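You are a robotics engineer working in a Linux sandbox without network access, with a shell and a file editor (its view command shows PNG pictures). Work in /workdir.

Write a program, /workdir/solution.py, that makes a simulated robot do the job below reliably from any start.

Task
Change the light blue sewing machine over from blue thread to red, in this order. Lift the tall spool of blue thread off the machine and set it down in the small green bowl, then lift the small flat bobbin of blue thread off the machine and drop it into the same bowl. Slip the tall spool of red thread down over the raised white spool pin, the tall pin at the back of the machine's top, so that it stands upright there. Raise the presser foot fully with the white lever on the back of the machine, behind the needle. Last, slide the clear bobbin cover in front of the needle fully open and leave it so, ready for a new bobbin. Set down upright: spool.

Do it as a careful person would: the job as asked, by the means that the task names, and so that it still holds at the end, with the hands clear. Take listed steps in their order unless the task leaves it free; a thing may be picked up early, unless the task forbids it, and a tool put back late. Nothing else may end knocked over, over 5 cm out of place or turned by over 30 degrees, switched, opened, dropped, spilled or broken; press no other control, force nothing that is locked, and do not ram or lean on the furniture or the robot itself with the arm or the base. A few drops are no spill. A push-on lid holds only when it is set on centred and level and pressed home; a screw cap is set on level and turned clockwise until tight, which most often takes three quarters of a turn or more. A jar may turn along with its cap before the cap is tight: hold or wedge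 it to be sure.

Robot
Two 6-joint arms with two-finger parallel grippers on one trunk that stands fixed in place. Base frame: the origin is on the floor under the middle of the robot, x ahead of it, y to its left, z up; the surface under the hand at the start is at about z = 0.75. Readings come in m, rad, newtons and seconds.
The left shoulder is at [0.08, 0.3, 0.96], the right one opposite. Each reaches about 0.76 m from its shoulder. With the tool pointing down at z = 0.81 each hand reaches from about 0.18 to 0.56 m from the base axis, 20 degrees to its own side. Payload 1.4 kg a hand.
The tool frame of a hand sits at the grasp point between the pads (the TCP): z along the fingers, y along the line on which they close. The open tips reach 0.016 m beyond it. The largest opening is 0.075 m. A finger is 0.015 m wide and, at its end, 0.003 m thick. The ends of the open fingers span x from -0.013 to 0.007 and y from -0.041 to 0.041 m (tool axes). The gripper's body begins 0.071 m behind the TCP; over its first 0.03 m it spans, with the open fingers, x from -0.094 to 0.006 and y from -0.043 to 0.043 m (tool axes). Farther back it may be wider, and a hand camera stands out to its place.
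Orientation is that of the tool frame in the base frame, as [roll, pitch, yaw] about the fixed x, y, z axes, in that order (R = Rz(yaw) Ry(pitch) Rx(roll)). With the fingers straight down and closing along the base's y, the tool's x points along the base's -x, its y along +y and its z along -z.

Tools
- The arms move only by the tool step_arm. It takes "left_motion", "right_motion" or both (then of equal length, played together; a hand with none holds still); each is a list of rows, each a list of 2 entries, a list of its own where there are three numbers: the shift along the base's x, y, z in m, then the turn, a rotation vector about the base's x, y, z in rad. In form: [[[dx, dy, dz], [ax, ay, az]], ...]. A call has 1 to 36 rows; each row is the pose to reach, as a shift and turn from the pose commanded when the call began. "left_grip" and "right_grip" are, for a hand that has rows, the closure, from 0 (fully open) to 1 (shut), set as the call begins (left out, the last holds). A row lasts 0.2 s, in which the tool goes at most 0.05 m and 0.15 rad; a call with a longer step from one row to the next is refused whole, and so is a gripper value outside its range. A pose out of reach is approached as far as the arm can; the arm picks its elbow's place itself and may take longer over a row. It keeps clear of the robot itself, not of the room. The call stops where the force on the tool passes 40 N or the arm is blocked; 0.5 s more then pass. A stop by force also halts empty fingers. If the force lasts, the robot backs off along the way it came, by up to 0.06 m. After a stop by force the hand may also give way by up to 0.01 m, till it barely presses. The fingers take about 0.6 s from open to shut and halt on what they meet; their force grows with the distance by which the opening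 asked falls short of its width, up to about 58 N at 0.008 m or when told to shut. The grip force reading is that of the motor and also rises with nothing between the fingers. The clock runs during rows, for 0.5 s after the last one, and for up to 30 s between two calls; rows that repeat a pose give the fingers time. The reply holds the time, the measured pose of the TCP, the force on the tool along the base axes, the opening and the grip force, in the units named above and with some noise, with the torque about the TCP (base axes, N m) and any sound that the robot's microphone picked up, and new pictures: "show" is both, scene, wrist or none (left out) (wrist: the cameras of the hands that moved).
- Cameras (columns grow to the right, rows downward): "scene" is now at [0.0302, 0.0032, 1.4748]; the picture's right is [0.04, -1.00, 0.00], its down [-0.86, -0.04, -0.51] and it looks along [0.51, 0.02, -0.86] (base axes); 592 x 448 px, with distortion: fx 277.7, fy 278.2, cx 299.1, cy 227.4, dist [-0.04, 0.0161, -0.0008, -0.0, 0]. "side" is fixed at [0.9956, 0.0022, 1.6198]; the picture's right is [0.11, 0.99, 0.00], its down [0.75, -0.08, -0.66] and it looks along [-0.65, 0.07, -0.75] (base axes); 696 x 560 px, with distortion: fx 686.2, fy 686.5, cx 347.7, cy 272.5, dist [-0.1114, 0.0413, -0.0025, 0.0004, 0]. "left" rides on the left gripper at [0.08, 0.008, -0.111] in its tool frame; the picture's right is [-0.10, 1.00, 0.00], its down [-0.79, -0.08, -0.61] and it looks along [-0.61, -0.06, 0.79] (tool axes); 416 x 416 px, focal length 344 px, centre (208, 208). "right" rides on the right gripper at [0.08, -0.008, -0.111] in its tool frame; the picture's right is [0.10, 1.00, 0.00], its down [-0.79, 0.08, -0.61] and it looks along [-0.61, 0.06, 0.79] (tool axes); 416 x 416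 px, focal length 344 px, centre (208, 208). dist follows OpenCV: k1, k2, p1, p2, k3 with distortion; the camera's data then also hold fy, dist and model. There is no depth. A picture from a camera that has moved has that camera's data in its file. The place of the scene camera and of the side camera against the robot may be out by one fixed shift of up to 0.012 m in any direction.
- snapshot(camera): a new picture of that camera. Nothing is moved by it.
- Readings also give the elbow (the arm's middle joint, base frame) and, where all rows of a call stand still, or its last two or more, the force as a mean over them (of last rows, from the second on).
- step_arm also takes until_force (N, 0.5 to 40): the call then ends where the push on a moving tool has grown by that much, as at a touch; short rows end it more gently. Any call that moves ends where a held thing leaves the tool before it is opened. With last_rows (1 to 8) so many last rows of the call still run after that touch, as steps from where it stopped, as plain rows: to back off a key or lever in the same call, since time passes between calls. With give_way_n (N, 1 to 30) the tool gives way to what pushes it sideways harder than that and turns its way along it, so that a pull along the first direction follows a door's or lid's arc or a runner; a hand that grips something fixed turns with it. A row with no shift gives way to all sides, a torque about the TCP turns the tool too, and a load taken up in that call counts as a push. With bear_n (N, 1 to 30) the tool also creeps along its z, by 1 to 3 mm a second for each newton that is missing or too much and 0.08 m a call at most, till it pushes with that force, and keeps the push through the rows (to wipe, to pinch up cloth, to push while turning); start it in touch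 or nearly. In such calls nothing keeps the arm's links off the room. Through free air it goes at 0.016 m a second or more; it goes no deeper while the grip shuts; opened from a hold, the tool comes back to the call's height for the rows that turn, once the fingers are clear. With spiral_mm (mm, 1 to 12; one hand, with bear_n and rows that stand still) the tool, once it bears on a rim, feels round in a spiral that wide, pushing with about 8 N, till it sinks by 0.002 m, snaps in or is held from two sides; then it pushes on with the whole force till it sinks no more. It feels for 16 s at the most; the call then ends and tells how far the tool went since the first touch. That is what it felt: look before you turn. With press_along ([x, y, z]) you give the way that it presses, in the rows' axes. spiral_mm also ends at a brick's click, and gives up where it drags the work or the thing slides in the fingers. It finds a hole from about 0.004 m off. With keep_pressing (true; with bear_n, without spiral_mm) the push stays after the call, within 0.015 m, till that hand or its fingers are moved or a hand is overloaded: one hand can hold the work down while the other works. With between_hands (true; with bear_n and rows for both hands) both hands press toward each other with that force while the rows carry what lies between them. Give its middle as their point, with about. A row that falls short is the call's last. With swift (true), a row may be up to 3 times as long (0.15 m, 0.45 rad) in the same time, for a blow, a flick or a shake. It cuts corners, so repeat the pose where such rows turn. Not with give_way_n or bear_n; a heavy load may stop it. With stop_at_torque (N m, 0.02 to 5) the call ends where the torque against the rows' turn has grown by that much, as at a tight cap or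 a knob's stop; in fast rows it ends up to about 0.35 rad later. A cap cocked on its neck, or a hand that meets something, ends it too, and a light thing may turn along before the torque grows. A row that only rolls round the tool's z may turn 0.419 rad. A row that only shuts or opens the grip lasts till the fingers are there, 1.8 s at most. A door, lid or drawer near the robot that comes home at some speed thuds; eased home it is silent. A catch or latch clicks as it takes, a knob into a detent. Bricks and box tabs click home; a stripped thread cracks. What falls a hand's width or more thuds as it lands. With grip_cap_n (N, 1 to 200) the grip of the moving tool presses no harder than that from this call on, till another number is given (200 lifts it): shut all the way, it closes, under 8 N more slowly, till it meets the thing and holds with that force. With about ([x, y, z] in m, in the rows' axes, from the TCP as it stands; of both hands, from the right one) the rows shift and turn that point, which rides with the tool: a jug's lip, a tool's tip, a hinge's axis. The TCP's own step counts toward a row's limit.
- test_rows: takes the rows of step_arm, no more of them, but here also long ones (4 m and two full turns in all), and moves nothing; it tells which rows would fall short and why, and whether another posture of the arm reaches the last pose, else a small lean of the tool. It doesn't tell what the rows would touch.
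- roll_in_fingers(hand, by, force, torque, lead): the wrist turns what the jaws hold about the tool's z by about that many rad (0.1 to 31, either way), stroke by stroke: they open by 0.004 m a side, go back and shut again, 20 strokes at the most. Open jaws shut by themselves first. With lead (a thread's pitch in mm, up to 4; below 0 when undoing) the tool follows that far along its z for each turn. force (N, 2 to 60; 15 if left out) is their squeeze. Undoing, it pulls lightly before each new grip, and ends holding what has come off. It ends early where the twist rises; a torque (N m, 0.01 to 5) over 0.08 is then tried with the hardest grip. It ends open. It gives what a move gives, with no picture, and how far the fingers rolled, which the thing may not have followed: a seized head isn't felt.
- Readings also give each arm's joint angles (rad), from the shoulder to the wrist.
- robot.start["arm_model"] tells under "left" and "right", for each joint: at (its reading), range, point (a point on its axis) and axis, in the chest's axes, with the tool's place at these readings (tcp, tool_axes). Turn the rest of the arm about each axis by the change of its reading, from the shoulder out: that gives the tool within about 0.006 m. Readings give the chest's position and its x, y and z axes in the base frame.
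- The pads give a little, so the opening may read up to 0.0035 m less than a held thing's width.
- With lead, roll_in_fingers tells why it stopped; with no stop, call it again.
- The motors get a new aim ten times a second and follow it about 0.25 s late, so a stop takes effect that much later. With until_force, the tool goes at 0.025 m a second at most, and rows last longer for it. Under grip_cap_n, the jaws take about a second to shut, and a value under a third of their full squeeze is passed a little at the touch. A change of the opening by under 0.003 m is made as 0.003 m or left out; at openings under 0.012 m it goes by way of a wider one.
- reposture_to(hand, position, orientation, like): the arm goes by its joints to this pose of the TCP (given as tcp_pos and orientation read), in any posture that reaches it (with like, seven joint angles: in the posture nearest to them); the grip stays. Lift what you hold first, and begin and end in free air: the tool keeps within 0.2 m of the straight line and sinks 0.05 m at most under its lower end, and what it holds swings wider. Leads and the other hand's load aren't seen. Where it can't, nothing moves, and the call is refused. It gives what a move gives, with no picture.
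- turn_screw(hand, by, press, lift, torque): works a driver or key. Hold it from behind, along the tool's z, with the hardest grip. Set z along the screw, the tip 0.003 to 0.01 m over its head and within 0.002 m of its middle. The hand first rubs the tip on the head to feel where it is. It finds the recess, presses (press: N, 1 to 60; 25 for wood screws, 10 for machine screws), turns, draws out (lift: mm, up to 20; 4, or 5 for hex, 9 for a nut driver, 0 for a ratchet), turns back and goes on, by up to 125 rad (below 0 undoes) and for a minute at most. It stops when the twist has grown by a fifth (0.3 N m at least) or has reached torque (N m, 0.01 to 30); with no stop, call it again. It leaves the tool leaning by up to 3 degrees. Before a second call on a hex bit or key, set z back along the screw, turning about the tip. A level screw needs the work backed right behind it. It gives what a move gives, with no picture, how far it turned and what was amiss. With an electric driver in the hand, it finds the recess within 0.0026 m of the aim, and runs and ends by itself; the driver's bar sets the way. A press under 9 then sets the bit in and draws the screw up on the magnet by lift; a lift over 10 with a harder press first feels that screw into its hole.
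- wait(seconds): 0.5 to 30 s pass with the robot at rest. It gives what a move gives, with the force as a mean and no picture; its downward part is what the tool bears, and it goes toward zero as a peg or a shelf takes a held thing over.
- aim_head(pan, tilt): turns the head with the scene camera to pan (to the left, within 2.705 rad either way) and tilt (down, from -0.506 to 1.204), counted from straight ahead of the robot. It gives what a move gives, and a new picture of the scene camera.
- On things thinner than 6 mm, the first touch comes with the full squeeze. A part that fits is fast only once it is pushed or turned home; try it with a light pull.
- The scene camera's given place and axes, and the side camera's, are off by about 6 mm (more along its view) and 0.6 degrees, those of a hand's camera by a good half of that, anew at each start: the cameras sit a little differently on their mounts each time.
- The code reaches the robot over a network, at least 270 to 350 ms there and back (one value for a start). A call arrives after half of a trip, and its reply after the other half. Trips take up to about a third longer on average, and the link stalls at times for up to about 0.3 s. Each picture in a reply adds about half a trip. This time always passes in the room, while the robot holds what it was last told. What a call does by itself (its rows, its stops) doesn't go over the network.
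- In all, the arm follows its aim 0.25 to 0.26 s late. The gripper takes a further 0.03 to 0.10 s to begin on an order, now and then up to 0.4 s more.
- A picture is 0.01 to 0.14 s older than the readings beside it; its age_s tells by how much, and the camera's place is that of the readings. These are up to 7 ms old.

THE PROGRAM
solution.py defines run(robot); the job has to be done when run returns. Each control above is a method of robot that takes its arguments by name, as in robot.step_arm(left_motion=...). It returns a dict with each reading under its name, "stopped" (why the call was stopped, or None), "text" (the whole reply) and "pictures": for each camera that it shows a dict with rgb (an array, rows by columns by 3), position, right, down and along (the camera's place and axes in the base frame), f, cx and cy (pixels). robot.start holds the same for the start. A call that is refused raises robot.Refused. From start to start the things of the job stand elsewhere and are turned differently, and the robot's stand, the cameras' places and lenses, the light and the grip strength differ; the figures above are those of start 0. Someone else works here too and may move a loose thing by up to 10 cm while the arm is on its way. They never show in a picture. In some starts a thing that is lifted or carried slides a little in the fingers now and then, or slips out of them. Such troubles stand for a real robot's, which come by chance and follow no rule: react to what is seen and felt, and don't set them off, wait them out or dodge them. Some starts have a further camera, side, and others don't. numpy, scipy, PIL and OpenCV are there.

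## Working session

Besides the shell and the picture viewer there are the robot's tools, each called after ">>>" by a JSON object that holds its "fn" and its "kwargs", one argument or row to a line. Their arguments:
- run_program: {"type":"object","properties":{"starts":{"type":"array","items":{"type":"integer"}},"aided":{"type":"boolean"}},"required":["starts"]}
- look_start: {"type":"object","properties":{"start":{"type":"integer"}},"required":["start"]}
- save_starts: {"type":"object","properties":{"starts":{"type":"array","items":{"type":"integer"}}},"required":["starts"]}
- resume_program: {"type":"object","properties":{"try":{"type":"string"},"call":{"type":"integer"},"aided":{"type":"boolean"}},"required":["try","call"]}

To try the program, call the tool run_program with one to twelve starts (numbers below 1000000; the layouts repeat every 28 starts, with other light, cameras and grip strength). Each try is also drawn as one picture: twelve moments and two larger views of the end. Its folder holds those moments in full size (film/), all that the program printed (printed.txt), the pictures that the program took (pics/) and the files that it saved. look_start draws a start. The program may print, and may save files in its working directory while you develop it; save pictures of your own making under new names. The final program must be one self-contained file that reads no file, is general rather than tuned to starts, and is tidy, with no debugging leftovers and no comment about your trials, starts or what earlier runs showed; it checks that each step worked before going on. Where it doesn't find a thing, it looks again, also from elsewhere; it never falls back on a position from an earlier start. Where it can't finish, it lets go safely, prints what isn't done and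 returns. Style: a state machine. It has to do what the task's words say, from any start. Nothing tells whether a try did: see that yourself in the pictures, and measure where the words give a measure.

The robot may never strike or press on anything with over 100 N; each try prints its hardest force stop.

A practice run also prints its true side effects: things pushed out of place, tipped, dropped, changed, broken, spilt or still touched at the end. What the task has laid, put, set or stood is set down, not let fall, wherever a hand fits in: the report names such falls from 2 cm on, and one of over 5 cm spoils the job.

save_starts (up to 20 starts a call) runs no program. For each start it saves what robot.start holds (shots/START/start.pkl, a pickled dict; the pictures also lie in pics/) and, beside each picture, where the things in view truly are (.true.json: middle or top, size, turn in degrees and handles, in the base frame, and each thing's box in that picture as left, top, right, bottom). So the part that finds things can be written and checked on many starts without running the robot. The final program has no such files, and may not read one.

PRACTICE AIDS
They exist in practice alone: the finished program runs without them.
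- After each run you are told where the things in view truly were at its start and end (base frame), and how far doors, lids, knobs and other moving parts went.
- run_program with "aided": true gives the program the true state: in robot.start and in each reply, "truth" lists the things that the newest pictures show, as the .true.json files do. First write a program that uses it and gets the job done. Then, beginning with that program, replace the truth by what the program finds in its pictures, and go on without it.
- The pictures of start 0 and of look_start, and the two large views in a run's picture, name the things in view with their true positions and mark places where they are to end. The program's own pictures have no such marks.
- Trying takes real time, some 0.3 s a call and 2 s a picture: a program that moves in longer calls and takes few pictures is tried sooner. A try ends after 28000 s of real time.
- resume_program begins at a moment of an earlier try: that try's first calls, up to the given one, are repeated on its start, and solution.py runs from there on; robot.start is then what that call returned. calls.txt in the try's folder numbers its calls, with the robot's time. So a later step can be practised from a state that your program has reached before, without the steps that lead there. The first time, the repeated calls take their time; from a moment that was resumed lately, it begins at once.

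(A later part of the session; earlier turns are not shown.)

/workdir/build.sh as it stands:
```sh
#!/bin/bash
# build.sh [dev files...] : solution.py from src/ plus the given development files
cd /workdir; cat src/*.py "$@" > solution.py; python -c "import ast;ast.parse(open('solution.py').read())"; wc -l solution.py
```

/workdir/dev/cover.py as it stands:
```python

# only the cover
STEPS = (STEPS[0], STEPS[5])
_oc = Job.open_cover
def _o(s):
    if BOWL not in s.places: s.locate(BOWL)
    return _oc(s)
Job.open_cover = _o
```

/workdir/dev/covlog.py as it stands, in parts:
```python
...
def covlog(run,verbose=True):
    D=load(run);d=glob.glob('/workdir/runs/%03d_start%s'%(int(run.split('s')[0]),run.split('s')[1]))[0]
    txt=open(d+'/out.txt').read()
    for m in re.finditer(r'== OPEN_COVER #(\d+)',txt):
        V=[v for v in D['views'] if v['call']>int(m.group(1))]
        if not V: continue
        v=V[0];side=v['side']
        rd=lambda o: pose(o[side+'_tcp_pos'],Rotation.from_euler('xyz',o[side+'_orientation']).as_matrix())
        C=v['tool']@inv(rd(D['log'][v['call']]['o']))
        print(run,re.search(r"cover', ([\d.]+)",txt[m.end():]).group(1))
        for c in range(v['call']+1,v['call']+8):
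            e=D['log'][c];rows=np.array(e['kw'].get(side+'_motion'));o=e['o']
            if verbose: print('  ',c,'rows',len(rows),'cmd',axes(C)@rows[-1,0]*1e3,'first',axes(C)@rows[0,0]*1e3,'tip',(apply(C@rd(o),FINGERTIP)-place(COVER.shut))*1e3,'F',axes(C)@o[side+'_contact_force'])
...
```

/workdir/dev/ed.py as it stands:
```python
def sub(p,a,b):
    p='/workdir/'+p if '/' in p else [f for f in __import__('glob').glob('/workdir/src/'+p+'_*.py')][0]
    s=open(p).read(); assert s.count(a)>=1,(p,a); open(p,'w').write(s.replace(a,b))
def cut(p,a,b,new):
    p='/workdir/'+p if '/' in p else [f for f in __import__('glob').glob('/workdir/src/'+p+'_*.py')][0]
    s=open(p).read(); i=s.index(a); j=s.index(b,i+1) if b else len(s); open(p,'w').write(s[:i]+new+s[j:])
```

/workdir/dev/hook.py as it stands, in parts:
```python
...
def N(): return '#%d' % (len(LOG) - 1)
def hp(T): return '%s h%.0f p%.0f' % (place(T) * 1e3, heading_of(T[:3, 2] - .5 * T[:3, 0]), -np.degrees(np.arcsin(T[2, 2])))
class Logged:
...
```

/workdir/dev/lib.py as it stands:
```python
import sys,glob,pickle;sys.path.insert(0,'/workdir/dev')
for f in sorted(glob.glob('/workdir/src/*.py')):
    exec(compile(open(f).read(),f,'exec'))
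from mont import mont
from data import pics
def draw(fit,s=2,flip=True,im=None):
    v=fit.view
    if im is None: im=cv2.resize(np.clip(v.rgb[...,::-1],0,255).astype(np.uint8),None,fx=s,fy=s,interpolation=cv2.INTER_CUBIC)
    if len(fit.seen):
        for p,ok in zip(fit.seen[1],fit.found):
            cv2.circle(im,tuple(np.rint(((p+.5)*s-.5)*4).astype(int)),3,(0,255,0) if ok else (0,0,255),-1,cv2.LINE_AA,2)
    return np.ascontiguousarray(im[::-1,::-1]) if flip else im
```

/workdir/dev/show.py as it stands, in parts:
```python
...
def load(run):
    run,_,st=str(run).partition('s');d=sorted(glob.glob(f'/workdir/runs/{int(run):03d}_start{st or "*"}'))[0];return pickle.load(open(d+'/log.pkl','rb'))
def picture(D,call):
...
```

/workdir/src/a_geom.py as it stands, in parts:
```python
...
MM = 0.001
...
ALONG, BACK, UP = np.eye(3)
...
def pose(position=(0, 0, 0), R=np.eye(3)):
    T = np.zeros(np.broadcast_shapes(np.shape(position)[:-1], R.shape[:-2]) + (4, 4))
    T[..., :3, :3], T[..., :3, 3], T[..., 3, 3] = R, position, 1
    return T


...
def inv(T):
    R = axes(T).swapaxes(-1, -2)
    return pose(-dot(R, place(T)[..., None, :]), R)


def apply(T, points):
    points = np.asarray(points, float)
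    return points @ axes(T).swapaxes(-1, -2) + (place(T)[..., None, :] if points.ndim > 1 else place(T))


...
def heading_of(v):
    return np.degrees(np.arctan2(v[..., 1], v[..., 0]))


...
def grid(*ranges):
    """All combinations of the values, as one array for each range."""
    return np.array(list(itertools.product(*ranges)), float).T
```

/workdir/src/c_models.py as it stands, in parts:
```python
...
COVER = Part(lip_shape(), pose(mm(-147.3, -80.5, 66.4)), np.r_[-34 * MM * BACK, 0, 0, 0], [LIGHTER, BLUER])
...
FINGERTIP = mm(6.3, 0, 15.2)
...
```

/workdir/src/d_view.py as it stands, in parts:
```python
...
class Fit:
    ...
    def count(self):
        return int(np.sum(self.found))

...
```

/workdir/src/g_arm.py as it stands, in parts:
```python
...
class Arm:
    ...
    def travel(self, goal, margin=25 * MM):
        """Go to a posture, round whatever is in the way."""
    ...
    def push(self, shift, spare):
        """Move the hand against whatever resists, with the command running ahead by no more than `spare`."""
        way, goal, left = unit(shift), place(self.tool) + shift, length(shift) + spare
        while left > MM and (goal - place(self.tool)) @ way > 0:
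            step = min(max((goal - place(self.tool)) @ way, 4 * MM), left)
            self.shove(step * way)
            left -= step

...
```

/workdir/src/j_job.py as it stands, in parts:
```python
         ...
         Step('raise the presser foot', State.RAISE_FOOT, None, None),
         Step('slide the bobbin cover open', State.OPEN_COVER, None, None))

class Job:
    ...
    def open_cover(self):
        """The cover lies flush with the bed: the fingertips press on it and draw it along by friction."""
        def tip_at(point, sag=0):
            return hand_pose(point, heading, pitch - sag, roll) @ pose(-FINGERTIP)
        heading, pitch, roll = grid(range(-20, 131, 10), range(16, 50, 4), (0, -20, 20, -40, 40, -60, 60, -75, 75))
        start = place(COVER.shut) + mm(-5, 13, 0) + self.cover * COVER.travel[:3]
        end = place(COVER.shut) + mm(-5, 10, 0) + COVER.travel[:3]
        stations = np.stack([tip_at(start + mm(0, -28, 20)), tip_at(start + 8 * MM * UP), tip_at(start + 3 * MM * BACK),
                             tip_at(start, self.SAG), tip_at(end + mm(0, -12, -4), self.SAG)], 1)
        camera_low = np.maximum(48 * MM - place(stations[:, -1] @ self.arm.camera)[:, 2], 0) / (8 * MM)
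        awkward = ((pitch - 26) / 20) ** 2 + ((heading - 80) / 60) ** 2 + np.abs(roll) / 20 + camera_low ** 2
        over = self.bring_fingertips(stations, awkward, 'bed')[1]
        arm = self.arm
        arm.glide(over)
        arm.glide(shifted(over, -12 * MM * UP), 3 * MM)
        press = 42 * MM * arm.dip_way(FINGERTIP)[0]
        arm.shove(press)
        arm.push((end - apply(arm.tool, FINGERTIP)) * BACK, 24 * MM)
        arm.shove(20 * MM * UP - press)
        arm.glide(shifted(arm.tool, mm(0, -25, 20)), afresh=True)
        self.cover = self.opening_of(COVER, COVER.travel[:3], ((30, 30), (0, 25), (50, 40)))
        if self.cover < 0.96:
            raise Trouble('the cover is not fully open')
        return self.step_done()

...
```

```bash
cd /workdir; cd dev; cat > camlow.py <<'EOF'
from show import *
import re
np.set_printoptions(linewidth=220, suppress=True, precision=0)
for d in sorted(glob.glob('/workdir/runs/%03d_start*'%int(sys.argv[1]))):
    D=pickle.load(open(d+'/log.pkl','rb'))
    txt=open(d+'/out.txt').read()
    txt=txt[txt.index('== OPEN_COVER'):]
    a=int(re.search(r'#(\d+) gap 0',txt)[1])
    V=[v for v in D['views'] if v['call']>a][0];s=V['side']
    def reading(o): return pose(o[s+'_tcp_pos'],Rotation.from_euler('xyz',o[s+'_orientation']).as_matrix())
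    R0=reading(D['log'][V['call']]['o'])
    off=inv(D['base']@R0)@V['tool']
    out=[];low=99
    for i in range(V['call']+3,V['call']+11):
        o=D['log'][i]['o']
        T=D['base']@reading(o)@off
        low=min(low,int(apply(T@V['mount'],grid((-12.5,12.5),(-12.5,12.5),(-25,0)).T*MM)[:,2].min()*1e3))
        tip=apply(T,FINGERTIP)*1e3
        if tip[2]<85: out.append('%.0f,%.0f,%.0f:%s'%(*tip,''.join('%.1f'%(t['now']*1e3) for t in o.get('truth',[]) if t['name']=='bobbin cover' and 'now' in t)))
    T=V['tool']
    print(d[-3:],s[0],'h%.0f p%.0f'%(heading_of(T[:3,2]),-np.degrees(np.arcsin(T[2,2]))),'r%.0f'%np.degrees(np.arcsin(T[2,1])),'low',low,*out,txt.count('== OPEN'))
EOF
python camlow.py 41
```

```text
672 r h80 p28 r17 low 15 -132,-55,65:0.0 -133,-98,65:31.4 -132,-104,65:34.0 -132,-109,65:34.0 -152,-126,70:33.5 1
673 r h57 p27 r36 low 21 -140,-61,63:-0.0 -139,-98,62:34.0 -139,-101,63:34.0 -140,-106,63:34.0 -141,-109,63:34.0 -156,-127,72:33.7 1
676 l h10 p24 r53 low 48 -142,-66,65:-0.0 -142,-91,66:23.8 -142,-101,65:34.0 -142,-102,66:34.0 -142,-103,66:34.0 -142,-104,66:34.0 -145,-124,71:34.0 1
677 r h50 p28 r35 low 22 -134,-60,65:-0.0 -133,-97,66:34.0 -134,-102,66:34.0 -134,-106,66:34.0 -151,-123,71:34.0 1
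678 r h60 p36 r45 low 61 -143,-61,63:-0.0 -141,-99,62:34.0 -143,-102,62:34.0 -143,-106,62:34.0 -144,-109,63:34.0 -155,-129,70:33.5 1
681 r h68 p27 r35 low 24 -138,-60,64:-0.0 -137,-98,65:34.0 -138,-101,65:34.0 -140,-104,65:34.0 -140,-108,65:34.0 -152,-129,71:34.0 1
685 r h60 p36 r44 low 60 -135,-59,65:-0.0 -134,-97,64:34.0 -135,-105,65:34.0 -135,-110,65:34.0 -151,-129,70:33.7 1
686 r h70 p28 r34 low 25 -138,-59,64:-0.0 -136,-94,64:30.7 -136,-99,64:34.0 -138,-106,64:34.0 -152,-125,69:34.0 1
688 r h50 p28 r34 low 20 -135,-59,64:-0.0 -135,-98,65:34.0 -137,-102,65:34.0 -138,-106,65:34.0 -154,-119,70:34.0 1
692 r h58 p27 r36 low 26 -137,-59,66:-0.0 -136,-97,66:33.9 -136,-98,66:34.0 -137,-103,66:34.0 -138,-105,66:34.0 -155,-125,67:33.7 1
697 r h50 p32 r48 low 51 -139,-57,66:-0.0 -138,-94,66:34.0 -141,-103,66:34.0 -142,-106,66:34.0 -154,-123,72:33.6 1
699 r h60 p28 r35 low 20 -136,-60,64:-0.0 -135,-97,63:34.0 -136,-102,63:34.0 -136,-108,63:34.0 -153,-123,68:33.5 1
```

```bash
cd /workdir/dev; cat > /tmp/t.py <<'EOF'
from ed import *
sub('j','arm.push((end - apply(arm.tool, FINGERTIP)) * BACK, 24 * MM)','arm.push((1.05 - self.cover) * COVER.travel[:3], 24 * MM)')
EOF
python < /tmp/t.py; cd ..; ./build.sh dev/hook.py dev/cover.py; echo $((1021%28)) $((1028%28)) $((1023%28)) $((1024%28))
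```

```text
2081 solution.py
13 20 15 16
```

>>> {"fn": "run_program", "kwargs": {
  "starts": [1021,1028,1023,1024,704,700],
  "aided": true
}}

```text
start 1021: the program ran to its end; ended at 120 s after 50 calls; force stops 0; side effects: none; picture: runs/043_start1021/film.png
truly, at the start (base frame, m): thread spool middle [0.65, 0.017, 1.008], turned 0.0 degrees; small bowl middle [0.388, -0.155, 0.773], turned 13.0 degrees; wound bobbin middle [0.67, -0.006, 0.996], turned 0.0 degrees; thread spool middle [0.67, 0.152, 0.772], turned -98.0 degrees; spool pin seat top [0.65, 0.017, 0.986], turned 0.0 degrees; presser foot lever middle [0.501, 0.059, 0.885], turned to -0.0 degrees (shut 0.0, open 55.0); empty bobbin middle [0.545, -0.3, 0.756], turned 0.0 degrees; wound bobbin middle [0.535, -0.18, 0.756], turned 0.0 degrees; dotted cotton patch middle [0.602, -0.436, 0.751], its own corners [[0.539, -0.524, 0.751], [0.667, -0.518, 0.751], [0.662, -0.351, 0.751], [0.535, -0.358, 0.752]], 100% lying open; tension dial middle [0.517, -0.054, 0.954], turned to 80.0 degrees (shut 0.0, open 160.0); stitch dial middle [0.574, -0.07, 0.947], turned to 40.0 degrees (shut 0.0, open 280.0); presser foot middle [0.5, 0.012, 0.843], slid to -0.0 (shut 0.0, open 0.008); thread spool middle [0.725, -0.29, 0.772], turned 0.0 degrees; sewing machine middle [0.573, -0.013, 0.875], turned 0.0 degrees; reverse lever middle [0.655, -0.063, 0.851], slid to -0.0 (shut 0.0, open 0.012); accessory drawer middle [0.615, -0.035, 0.767], slid to 0.0 (shut 0.0, open 0.06)
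truly, at the end (base frame, m): thread spool middle [0.65, 0.017, 1.008], turned 0.0 degrees; small bowl middle [0.388, -0.155, 0.773], turned 13.0 degrees; wound bobbin middle [0.67, -0.006, 0.996], turned 0.0 degrees; thread spool middle [0.67, 0.152, 0.772], turned -98.0 degrees; spool pin seat top [0.65, 0.017, 0.986], turned 0.0 degrees; presser foot lever middle [0.501, 0.059, 0.885], turned to -0.0 degrees (shut 0.0, open 55.0); bobbin cover middle [0.503, -0.075, 0.816], slid to 0.034 (shut 0.0, open 0.034); tension dial middle [0.517, -0.055, 0.954], turned to 80.0 degrees (shut 0.0, open 160.0); stitch dial middle [0.574, -0.07, 0.947], turned to 40.0 degrees (shut 0.0, open 280.0); empty bobbin middle [0.545, -0.3, 0.756], turned 0.0 degrees; wound bobbin middle [0.535, -0.18, 0.756], turned 0.0 degrees; needle bar middle [0.502, -0.001, 0.873], slid to 0.0003 (shut 0.0, open 0.022); presser foot middle [0.5, 0.012, 0.843], slid to -0.0 (shut 0.0, open 0.008)
truly, parts that move: presser foot lever turns from 0 (shut) to 55 (open) degrees: -0 at the start, -0 to -0 on the way, -0 at the end; tension dial turns from 0 (shut) to 160 (open) degrees: 80 at the start, 80 to 80 on the way, 80 at the end; stitch dial turns from 0 (shut) to 280 (open) degrees: 40 at the start, 40 to 40 on the way, 40 at the end; presser foot slides from 0 (shut) to 8 (open) mm: -0 at the start, -0 to -0 on the way, -0 at the end; reverse lever slides from 0 (shut) to 12 (open) mm: -0 at the start, -0 to -0 on the way, -0 at the end; accessory drawer slides from 0 (shut) to 60 (open) mm: 0 at the start, 0 to 0 on the way, 0 at the end; spool pin slides from 0 (shut) to 32 (open) mm: 32 at the start, 32 to 32 on the way, 32 at the end; winder spindle turns from 0 (shut) to 360 (open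) degrees: -0 at the start, -0 to -0 on the way, -0 at the end

start 1028: the program ran to its end; ended at 115 s after 50 calls; force stops 0; side effects: none; picture: runs/043_start1028/film.png
truly, at the start (base frame, m): thread spool middle [0.7, -0.033, 1.008], turned 0.0 degrees; small bowl middle [0.337, -0.227, 0.773], turned 165.0 degrees; wound bobbin middle [0.72, -0.056, 0.996], turned 0.0 degrees; thread spool middle [0.741, 0.046, 0.772], turned 154.0 degrees; spool pin seat top [0.7, -0.033, 0.986], turned 0.0 degrees; presser foot lever middle [0.551, 0.009, 0.885], turned to -0.0 degrees (shut 0.0, open 55.0); wound bobbin middle [0.585, -0.23, 0.756], turned 0.0 degrees; empty bobbin middle [0.595, -0.35, 0.756], turned 0.0 degrees; tension dial middle [0.567, -0.104, 0.954], turned to 80.0 degrees (shut 0.0, open 160.0); stitch dial middle [0.624, -0.12, 0.947], turned to 40.0 degrees (shut 0.0, open 280.0); presser foot middle [0.55, -0.038, 0.843], slid to -0.0 (shut 0.0, open 0.008); dotted cotton patch middle [0.652, -0.486, 0.751], its own corners [[0.589, -0.574, 0.751], [0.717, -0.568, 0.751], [0.712, -0.401, 0.751], [0.585, -0.408, 0.752]], 100% lying open; sewing machine middle [0.623, -0.063, 0.875], turned 0.0 degrees; reverse lever middle [0.705, -0.113, 0.851], slid to -0.0 (shut 0.0, open 0.012); accessory drawer middle [0.665, -0.085, 0.767], slid to 0.0 (shut 0.0, open 0.06); thread spool middle [0.775, -0.34, 0.772], turned 0.0 degrees
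truly, at the end (base frame, m): thread spool middle [0.7, -0.033, 1.008], turned 0.0 degrees; small bowl middle [0.337, -0.227, 0.773], turned 165.0 degrees; wound bobbin middle [0.72, -0.056, 0.996], turned 0.0 degrees; thread spool middle [0.741, 0.046, 0.772], turned 154.0 degrees; spool pin seat top [0.7, -0.033, 0.986], turned 0.0 degrees; presser foot lever middle [0.551, 0.009, 0.885], turned to -0.0 degrees (shut 0.0, open 55.0); bobbin cover middle [0.553, -0.125, 0.816], slid to 0.034 (shut 0.0, open 0.034); tension dial middle [0.567, -0.105, 0.954], turned to 80.0 degrees (shut 0.0, open 160.0); stitch dial middle [0.624, -0.12, 0.947], turned to 40.0 degrees (shut 0.0, open 280.0); needle bar middle [0.552, -0.051, 0.873], slid to 0.0003 (shut 0.0, open 0.022); presser foot middle [0.55, -0.038, 0.843], slid to -0.0 (shut 0.0, open 0.008); wound bobbin middle [0.585, -0.23, 0.756], turned 0.0 degrees; empty bobbin middle [0.595, -0.35, 0.756], turned 0.0 degrees
truly, parts that move: presser foot lever turns from 0 (shut) to 55 (open) degrees: -0 at the start, -0 to -0 on the way, -0 at the end; tension dial turns from 0 (shut) to 160 (open) degrees: 80 at the start, 80 to 80 on the way, 80 at the end; stitch dial turns from 0 (shut) to 280 (open) degrees: 40 at the start, 40 to 40 on the way, 40 at the end; presser foot slides from 0 (shut) to 8 (open) mm: -0 at the start, -0 to -0 on the way, -0 at the end; reverse lever slides from 0 (shut) to 12 (open) mm: -0 at the start, -0 to -0 on the way, -0 at the end; accessory drawer slides from 0 (shut) to 60 (open) mm: 0 at the start, 0 to 0 on the way, 0 at the end; bobbin cover slides from 0 (shut) to 34 (open) mm: 0 at the start, 0 to 34 on the way, 34 at the end; winder spindle turns from 0 (shut) to 360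 (open) degrees: -0 at the start, -0 to -0 on the way, -0 at the end

start 1023: the program ran to its end; ended at 122 s after 50 calls; force stops 0; side effects: none; picture: runs/043_start1023/film.png
truly, at the start (base frame, m): thread spool middle [0.65, -0.033, 1.008], turned 0.0 degrees; small bowl middle [0.29, -0.074, 0.773], turned 137.0 degrees; wound bobbin middle [0.67, -0.056, 0.996], turned 0.0 degrees; thread spool middle [0.674, 0.1, 0.772], turned -102.0 degrees; spool pin seat top [0.65, -0.033, 0.986], turned 0.0 degrees; presser foot lever middle [0.501, 0.009, 0.885], turned to -0.0 degrees (shut 0.0, open 55.0); bobbin cover middle [0.503, -0.091, 0.816], slid to 0.0 (shut 0.0, open 0.034); wound bobbin middle [0.535, -0.23, 0.756], turned 0.0 degrees; empty bobbin middle [0.545, -0.35, 0.756], turned 0.0 degrees; tension dial middle [0.517, -0.104, 0.954], turned to 80.0 degrees (shut 0.0, open 160.0); stitch dial middle [0.574, -0.12, 0.947], turned to 40.0 degrees (shut 0.0, open 280.0); presser foot middle [0.5, -0.038, 0.843], slid to -0.0 (shut 0.0, open 0.008); dotted cotton patch middle [0.602, -0.486, 0.751], its own corners [[0.539, -0.574, 0.751], [0.667, -0.568, 0.751], [0.662, -0.401, 0.751], [0.535, -0.408, 0.752]], 100% lying open; sewing machine middle [0.573, -0.063, 0.875], turned 0.0 degrees; reverse lever middle [0.655, -0.113, 0.851], slid to -0.0 (shut 0.0, open 0.012); accessory drawer middle [0.615, -0.085, 0.767], slid to 0.0 (shut 0.0, open 0.06)
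truly, at the end (base frame, m): thread spool middle [0.65, -0.033, 1.008], turned 0.0 degrees; small bowl middle [0.29, -0.074, 0.773], turned 137.0 degrees; wound bobbin middle [0.67, -0.056, 0.996], turned 0.0 degrees; thread spool middle [0.674, 0.1, 0.772], turned -102.0 degrees; spool pin seat top [0.65, -0.033, 0.986], turned 0.0 degrees; presser foot lever middle [0.501, 0.009, 0.885], turned to -0.0 degrees (shut 0.0, open 55.0); bobbin cover middle [0.503, -0.125, 0.816], slid to 0.034 (shut 0.0, open 0.034); tension dial middle [0.517, -0.104, 0.954], turned to 80.0 degrees (shut 0.0, open 160.0); stitch dial middle [0.574, -0.12, 0.947], turned to 40.0 degrees (shut 0.0, open 280.0); needle bar middle [0.502, -0.051, 0.873], slid to 0.0003 (shut 0.0, open 0.022); wound bobbin middle [0.535, -0.23, 0.756], turned 0.0 degrees; empty bobbin middle [0.545, -0.35, 0.756], turned 0.0 degrees; presser foot middle [0.5, -0.038, 0.843], slid to -0.0 (shut 0.0, open 0.008); sewing machine middle [0.573, -0.063, 0.875], turned 0.0 degrees
truly, parts that move: presser foot lever turns from 0 (shut) to 55 (open) degrees: -0 at the start, -0 to -0 on the way, -0 at the end; bobbin cover slides from 0 (shut) to 34 (open) mm: 0 at the start, 0 to 34 on the way, 34 at the end; tension dial turns from 0 (shut) to 160 (open) degrees: 80 at the start, 80 to 80 on the way, 80 at the end; stitch dial turns from 0 (shut) to 280 (open) degrees: 40 at the start, 40 to 40 on the way, 40 at the end; presser foot slides from 0 (shut) to 8 (open) mm: -0 at the start, -0 to -0 on the way, -0 at the end; reverse lever slides from 0 (shut) to 12 (open) mm: -0 at the start, -0 to -0 on the way, -0 at the end; accessory drawer slides from 0 (shut) to 60 (open) mm: 0 at the start, 0 to 0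 on the way, 0 at the end; handwheel turns from 0 (shut) to 360 (open) degrees: -0 at the start, -0 to -0 on the way, -0 at the end

start 1024: the program ran to its end; ended at 115 s after 50 calls; force stops 0; side effects: none; picture: runs/043_start1024/film.png
truly, at the start (base frame, m): thread spool middle [0.65, -0.083, 1.008], turned 0.0 degrees; small bowl middle [0.337, -0.112, 0.773], turned -92.0 degrees; wound bobbin middle [0.67, -0.106, 0.996], turned 0.0 degrees; thread spool middle [0.71, 0.055, 0.772], turned -80.0 degrees; spool pin seat top [0.65, -0.083, 0.986], turned 0.0 degrees; presser foot lever middle [0.501, -0.041, 0.885], turned to -0.0 degrees (shut 0.0, open 55.0); bobbin cover middle [0.503, -0.141, 0.816], slid to 0.0 (shut 0.0, open 0.034); wound bobbin middle [0.535, -0.28, 0.756], turned 0.0 degrees; empty bobbin middle [0.545, -0.4, 0.756], turned 0.0 degrees; stitch dial middle [0.574, -0.17, 0.947], turned to 40.0 degrees (shut 0.0, open 280.0); presser foot middle [0.5, -0.088, 0.843], slid to -0.0 (shut 0.0, open 0.008); sewing machine middle [0.573, -0.113, 0.875], turned 0.0 degrees; dotted cotton patch middle [0.602, -0.536, 0.751], its own corners [[0.539, -0.624, 0.751], [0.667, -0.618, 0.751], [0.662, -0.451, 0.751], [0.535, -0.458, 0.752]], 100% lying open; power switch middle [0.713, -0.141, 0.853], slid to -0.0 (shut 0.0, open 0.01); thread spool middle [0.725, -0.39, 0.772], turned 0.0 degrees; pedal plug middle [0.718, -0.135, 0.809], turned 90.0 degrees
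truly, at the end (base frame, m): thread spool middle [0.65, -0.083, 1.008], turned 0.0 degrees; small bowl middle [0.337, -0.112, 0.773], turned -92.0 degrees; wound bobbin middle [0.67, -0.106, 0.996], turned 0.0 degrees; thread spool middle [0.71, 0.055, 0.772], turned -80.0 degrees; spool pin seat top [0.65, -0.083, 0.986], turned 0.0 degrees; presser foot lever middle [0.501, -0.041, 0.885], turned to -0.0 degrees (shut 0.0, open 55.0); bobbin cover middle [0.503, -0.175, 0.816], slid to 0.034 (shut 0.0, open 0.034); tension dial middle [0.517, -0.154, 0.954], turned to 80.0 degrees (shut 0.0, open 160.0); stitch dial middle [0.574, -0.17, 0.947], turned to 40.0 degrees (shut 0.0, open 280.0); needle bar middle [0.502, -0.101, 0.873], slid to 0.0003 (shut 0.0, open 0.022); presser foot middle [0.5, -0.088, 0.843], slid to -0.0 (shut 0.0, open 0.008); wound bobbin middle [0.535, -0.28, 0.756], turned 0.0 degrees; sewing machine middle [0.573, -0.113, 0.875], turned 0.0 degrees; empty bobbin middle [0.545, -0.4, 0.756], turned 0.0 degrees; reverse lever middle [0.656, -0.163, 0.851], slid to -0.0 (shut 0.0, open 0.012)
truly, parts that move: presser foot lever turns from 0 (shut) to 55 (open) degrees: -0 at the start, -0 to -0 on the way, -0 at the end; bobbin cover slides from 0 (shut) to 34 (open) mm: 0 at the start, 0 to 34 on the way, 34 at the end; stitch dial turns from 0 (shut) to 280 (open) degrees: 40 at the start, 40 to 40 on the way, 40 at the end; presser foot slides from 0 (shut) to 8 (open) mm: -0 at the start, -0 to -0 on the way, -0 at the end; power switch slides from 0 (shut) to 10 (open) mm: -0 at the start, -0 to -0 on the way, -0 at the end; handwheel turns from 0 (shut) to 360 (open) degrees: -0 at the start, -0 to -0 on the way, -0 at the end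; tension dial turns from 0 (shut) to 160 (open) degrees: 80 at the start, 80 to 80 on the way, 80 at the end; winder spindle turns from 0 (shut) to 360 (open) degrees: -0 at the start, -0 to -0 on the way, -0 at the end

start 704: the program ran to its end; ended at 128 s after 54 calls; force stops 0; side effects: none; picture: runs/043_start704/film.png
truly, at the start (base frame, m): thread spool middle [0.554, 0.436, 1.008], turned 45.0 degrees; small bowl middle [0.439, 0.103, 0.773], turned -45.0 degrees; wound bobbin middle [0.584, 0.434, 0.996], turned 45.0 degrees; thread spool middle [0.494, 0.574, 0.772], turned 68.0 degrees; spool pin seat top [0.554, 0.436, 0.986], turned 45.0 degrees; presser foot lever middle [0.419, 0.361, 0.885], turned to -0.0 degrees (shut 0.0, open 55.0); bobbin cover middle [0.491, 0.291, 0.816], slid to 0.0 (shut 0.0, open 0.034); presser foot middle [0.451, 0.327, 0.843], slid to -0.0 (shut 0.0, open 0.008); sewing machine middle [0.521, 0.36, 0.875], turned 45.0 degrees; stitch dial middle [0.561, 0.321, 0.947], turned to 40.0 degrees (shut 0.0, open 280.0); accessory drawer middle [0.566, 0.375, 0.767], slid to 0.0 (shut 0.0, open 0.06); wound bobbin middle [0.612, 0.216, 0.756], turned 45.0 degrees; reverse lever middle [0.614, 0.384, 0.851], slid to -0.0 (shut 0.0, open 0.012); power switch middle [0.639, 0.44, 0.853], slid to -0.0 (shut 0.0, open 0.01); handwheel middle [0.624, 0.464, 0.94], turned to -0.0 degrees (shut 0.0, open 360.0); power plug middle [0.611, 0.479, 0.802], turned 135.0 degrees
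truly, at the end (base frame, m): thread spool middle [0.554, 0.436, 1.008], turned 45.0 degrees; small bowl middle [0.439, 0.103, 0.773], turned -45.0 degrees; wound bobbin middle [0.584, 0.434, 0.996], turned 45.0 degrees; thread spool middle [0.494, 0.574, 0.772], turned 68.0 degrees; spool pin seat top [0.554, 0.436, 0.986], turned 45.0 degrees; presser foot lever middle [0.419, 0.361, 0.885], turned to -0.0 degrees (shut 0.0, open 55.0); bobbin cover middle [0.515, 0.267, 0.816], slid to 0.034 (shut 0.0, open 0.034); needle bar middle [0.462, 0.319, 0.873], slid to 0.0004 (shut 0.0, open 0.022); presser foot middle [0.451, 0.327, 0.843], slid to -0.0 (shut 0.0, open 0.008); stitch dial middle [0.561, 0.321, 0.947], turned to 40.0 degrees (shut 0.0, open 280.0); sewing machine middle [0.521, 0.36, 0.875], turned 45.0 degrees; handwheel middle [0.624, 0.464, 0.94], turned to -0.0 degrees (shut 0.0, open 360.0); reverse lever middle [0.614, 0.384, 0.851], slid to -0.0 (shut 0.0, open 0.012); accessory drawer middle [0.566, 0.375, 0.767], slid to 0.0 (shut 0.0, open 0.06); power switch middle [0.639, 0.44, 0.853], slid to -0.0 (shut 0.0, open 0.01)
truly, parts that move: presser foot lever turns from 0 (shut) to 55 (open) degrees: -0 at the start, -0 to -0 on the way, -0 at the end; bobbin cover slides from 0 (shut) to 34 (open) mm: 0 at the start, 0 to 34 on the way, 34 at the end; presser foot slides from 0 (shut) to 8 (open) mm: -0 at the start, -0 to -0 on the way, -0 at the end; stitch dial turns from 0 (shut) to 280 (open) degrees: 40 at the start, 40 to 40 on the way, 40 at the end; accessory drawer slides from 0 (shut) to 60 (open) mm: 0 at the start, 0 to 0 on the way, 0 at the end; reverse lever slides from 0 (shut) to 12 (open) mm: -0 at the start, -0 to -0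 on the way, -0 at the end; power switch slides from 0 (shut) to 10 (open) mm: -0 at the start, -0 to -0 on the way, -0 at the end; handwheel turns from 0 (shut) to 360 (open) degrees: -0 at the start, -0 to -0 on the way, -0 at the end

start 700: the program ran to its end; ended at 127 s after 51 calls; force stops 0; side effects: none; picture: runs/043_start700/film.png
truly, at the start (base frame, m): thread spool middle [0.6, 0.117, 1.008], turned 0.0 degrees; small bowl middle [0.316, -0.1, 0.773], turned 160.0 degrees; wound bobbin middle [0.62, 0.094, 0.996], turned 0.0 degrees; thread spool middle [0.625, 0.23, 0.772], turned -126.0 degrees; spool pin seat top [0.6, 0.117, 0.986], turned 0.0 degrees; presser foot lever middle [0.451, 0.159, 0.885], turned to -0.0 degrees (shut 0.0, open 55.0); bobbin cover middle [0.453, 0.059, 0.816], slid to 0.0 (shut 0.0, open 0.034); empty bobbin middle [0.495, -0.2, 0.756], turned 0.0 degrees; presser foot middle [0.45, 0.112, 0.843], slid to -0.0 (shut 0.0, open 0.008); dotted cotton patch middle [0.552, -0.336, 0.751], its own corners [[0.489, -0.424, 0.751], [0.617, -0.418, 0.751], [0.612, -0.251, 0.751], [0.485, -0.258, 0.752]], 100% lying open; sewing machine middle [0.523, 0.087, 0.875], turned 0.0 degrees; wound bobbin middle [0.485, -0.08, 0.756], turned 0.0 degrees; button middle [0.55, -0.51, 0.752], turned 160.0 degrees; stitch dial middle [0.524, 0.03, 0.947], turned to 40.0 degrees (shut 0.0, open 280.0); accessory drawer middle [0.565, 0.065, 0.767], slid to 0.0 (shut 0.0, open 0.06); thread spool middle [0.675, -0.19, 0.772], turned 0.0 degrees
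truly, at the end (base frame, m): thread spool middle [0.6, 0.117, 1.008], turned 0.0 degrees; small bowl middle [0.316, -0.1, 0.773], turned 160.0 degrees; wound bobbin middle [0.62, 0.094, 0.996], turned 0.0 degrees; thread spool middle [0.625, 0.23, 0.772], turned -126.0 degrees; spool pin seat top [0.6, 0.117, 0.986], turned 0.0 degrees; presser foot lever middle [0.451, 0.159, 0.885], turned to -0.0 degrees (shut 0.0, open 55.0); bobbin cover middle [0.453, 0.025, 0.816], slid to 0.034 (shut 0.0, open 0.034); presser foot middle [0.45, 0.112, 0.843], slid to -0.0 (shut 0.0, open 0.008); sewing machine middle [0.523, 0.086, 0.875], turned 0.0 degrees; stitch dial middle [0.524, 0.03, 0.947], turned to 40.0 degrees (shut 0.0, open 280.0); empty bobbin middle [0.495, -0.2, 0.756], turned 0.0 degrees; dotted cotton patch middle [0.552, -0.336, 0.751], its own corners [[0.489, -0.424, 0.751], [0.617, -0.418, 0.751], [0.612, -0.251, 0.751], [0.485, -0.258, 0.752]], 100% lying open; wound bobbin middle [0.485, -0.08, 0.756], turned 0.0 degrees
truly, parts that move: presser foot lever turns from 0 (shut) to 55 (open) degrees: -0 at the start, -0 to -0 on the way, -0 at the end; bobbin cover slides from 0 (shut) to 34 (open) mm: 0 at the start, 0 to 34 on the way, 34 at the end; presser foot slides from 0 (shut) to 8 (open) mm: -0 at the start, -0 to -0 on the way, -0 at the end; stitch dial turns from 0 (shut) to 280 (open) degrees: 40 at the start, 40 to 40 on the way, 40 at the end; accessory drawer slides from 0 (shut) to 60 (open) mm: 0 at the start, 0 to 0 on the way, 0 at the end; reverse lever slides from 0 (shut) to 12 (open) mm: -0 at the start, -0 to -0 on the way, -0 at the end; handwheel turns from 0 (shut) to 360 (open) degrees: -0 at the start, -0 to -0 on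 the way, -0 at the end; power switch slides from 0 (shut) to 10 (open) mm: -0 at the start, -0 to -0 on the way, -0 at the end
```

```bash
cd /workdir && cat build.sh && ./build.sh && wc -l solution.py && awk 'length>120' solution.py | wc -l && diff good042.py solution.py; grep -n -i "truth\|open(\|pickle\|import " solution.py
```

```text
#!/bin/bash
# build.sh [dev files...] : solution.py from src/ plus the given development files
cd /workdir; cat src/*.py "$@" > solution.py; python -c "import ast;ast.parse(open('solution.py').read())"; wc -l solution.py
1994 solution.py
1994 solution.py
0
1962c1962
<         arm.push((end - apply(arm.tool, FINGERTIP)) * BACK, 24 * MM)
---
>         arm.push((1.05 - self.cover) * COVER.travel[:3], 24 * MM)
8:import itertools
9:from collections import Counter, namedtuple
10:from enum import Enum
12:import cv2
13:import numpy as np
14:from numpy.lib.stride_tricks import sliding_window_view
15:from scipy.ndimage import gaussian_filter1d
16:from scipy.spatial.transform import Rotation
```

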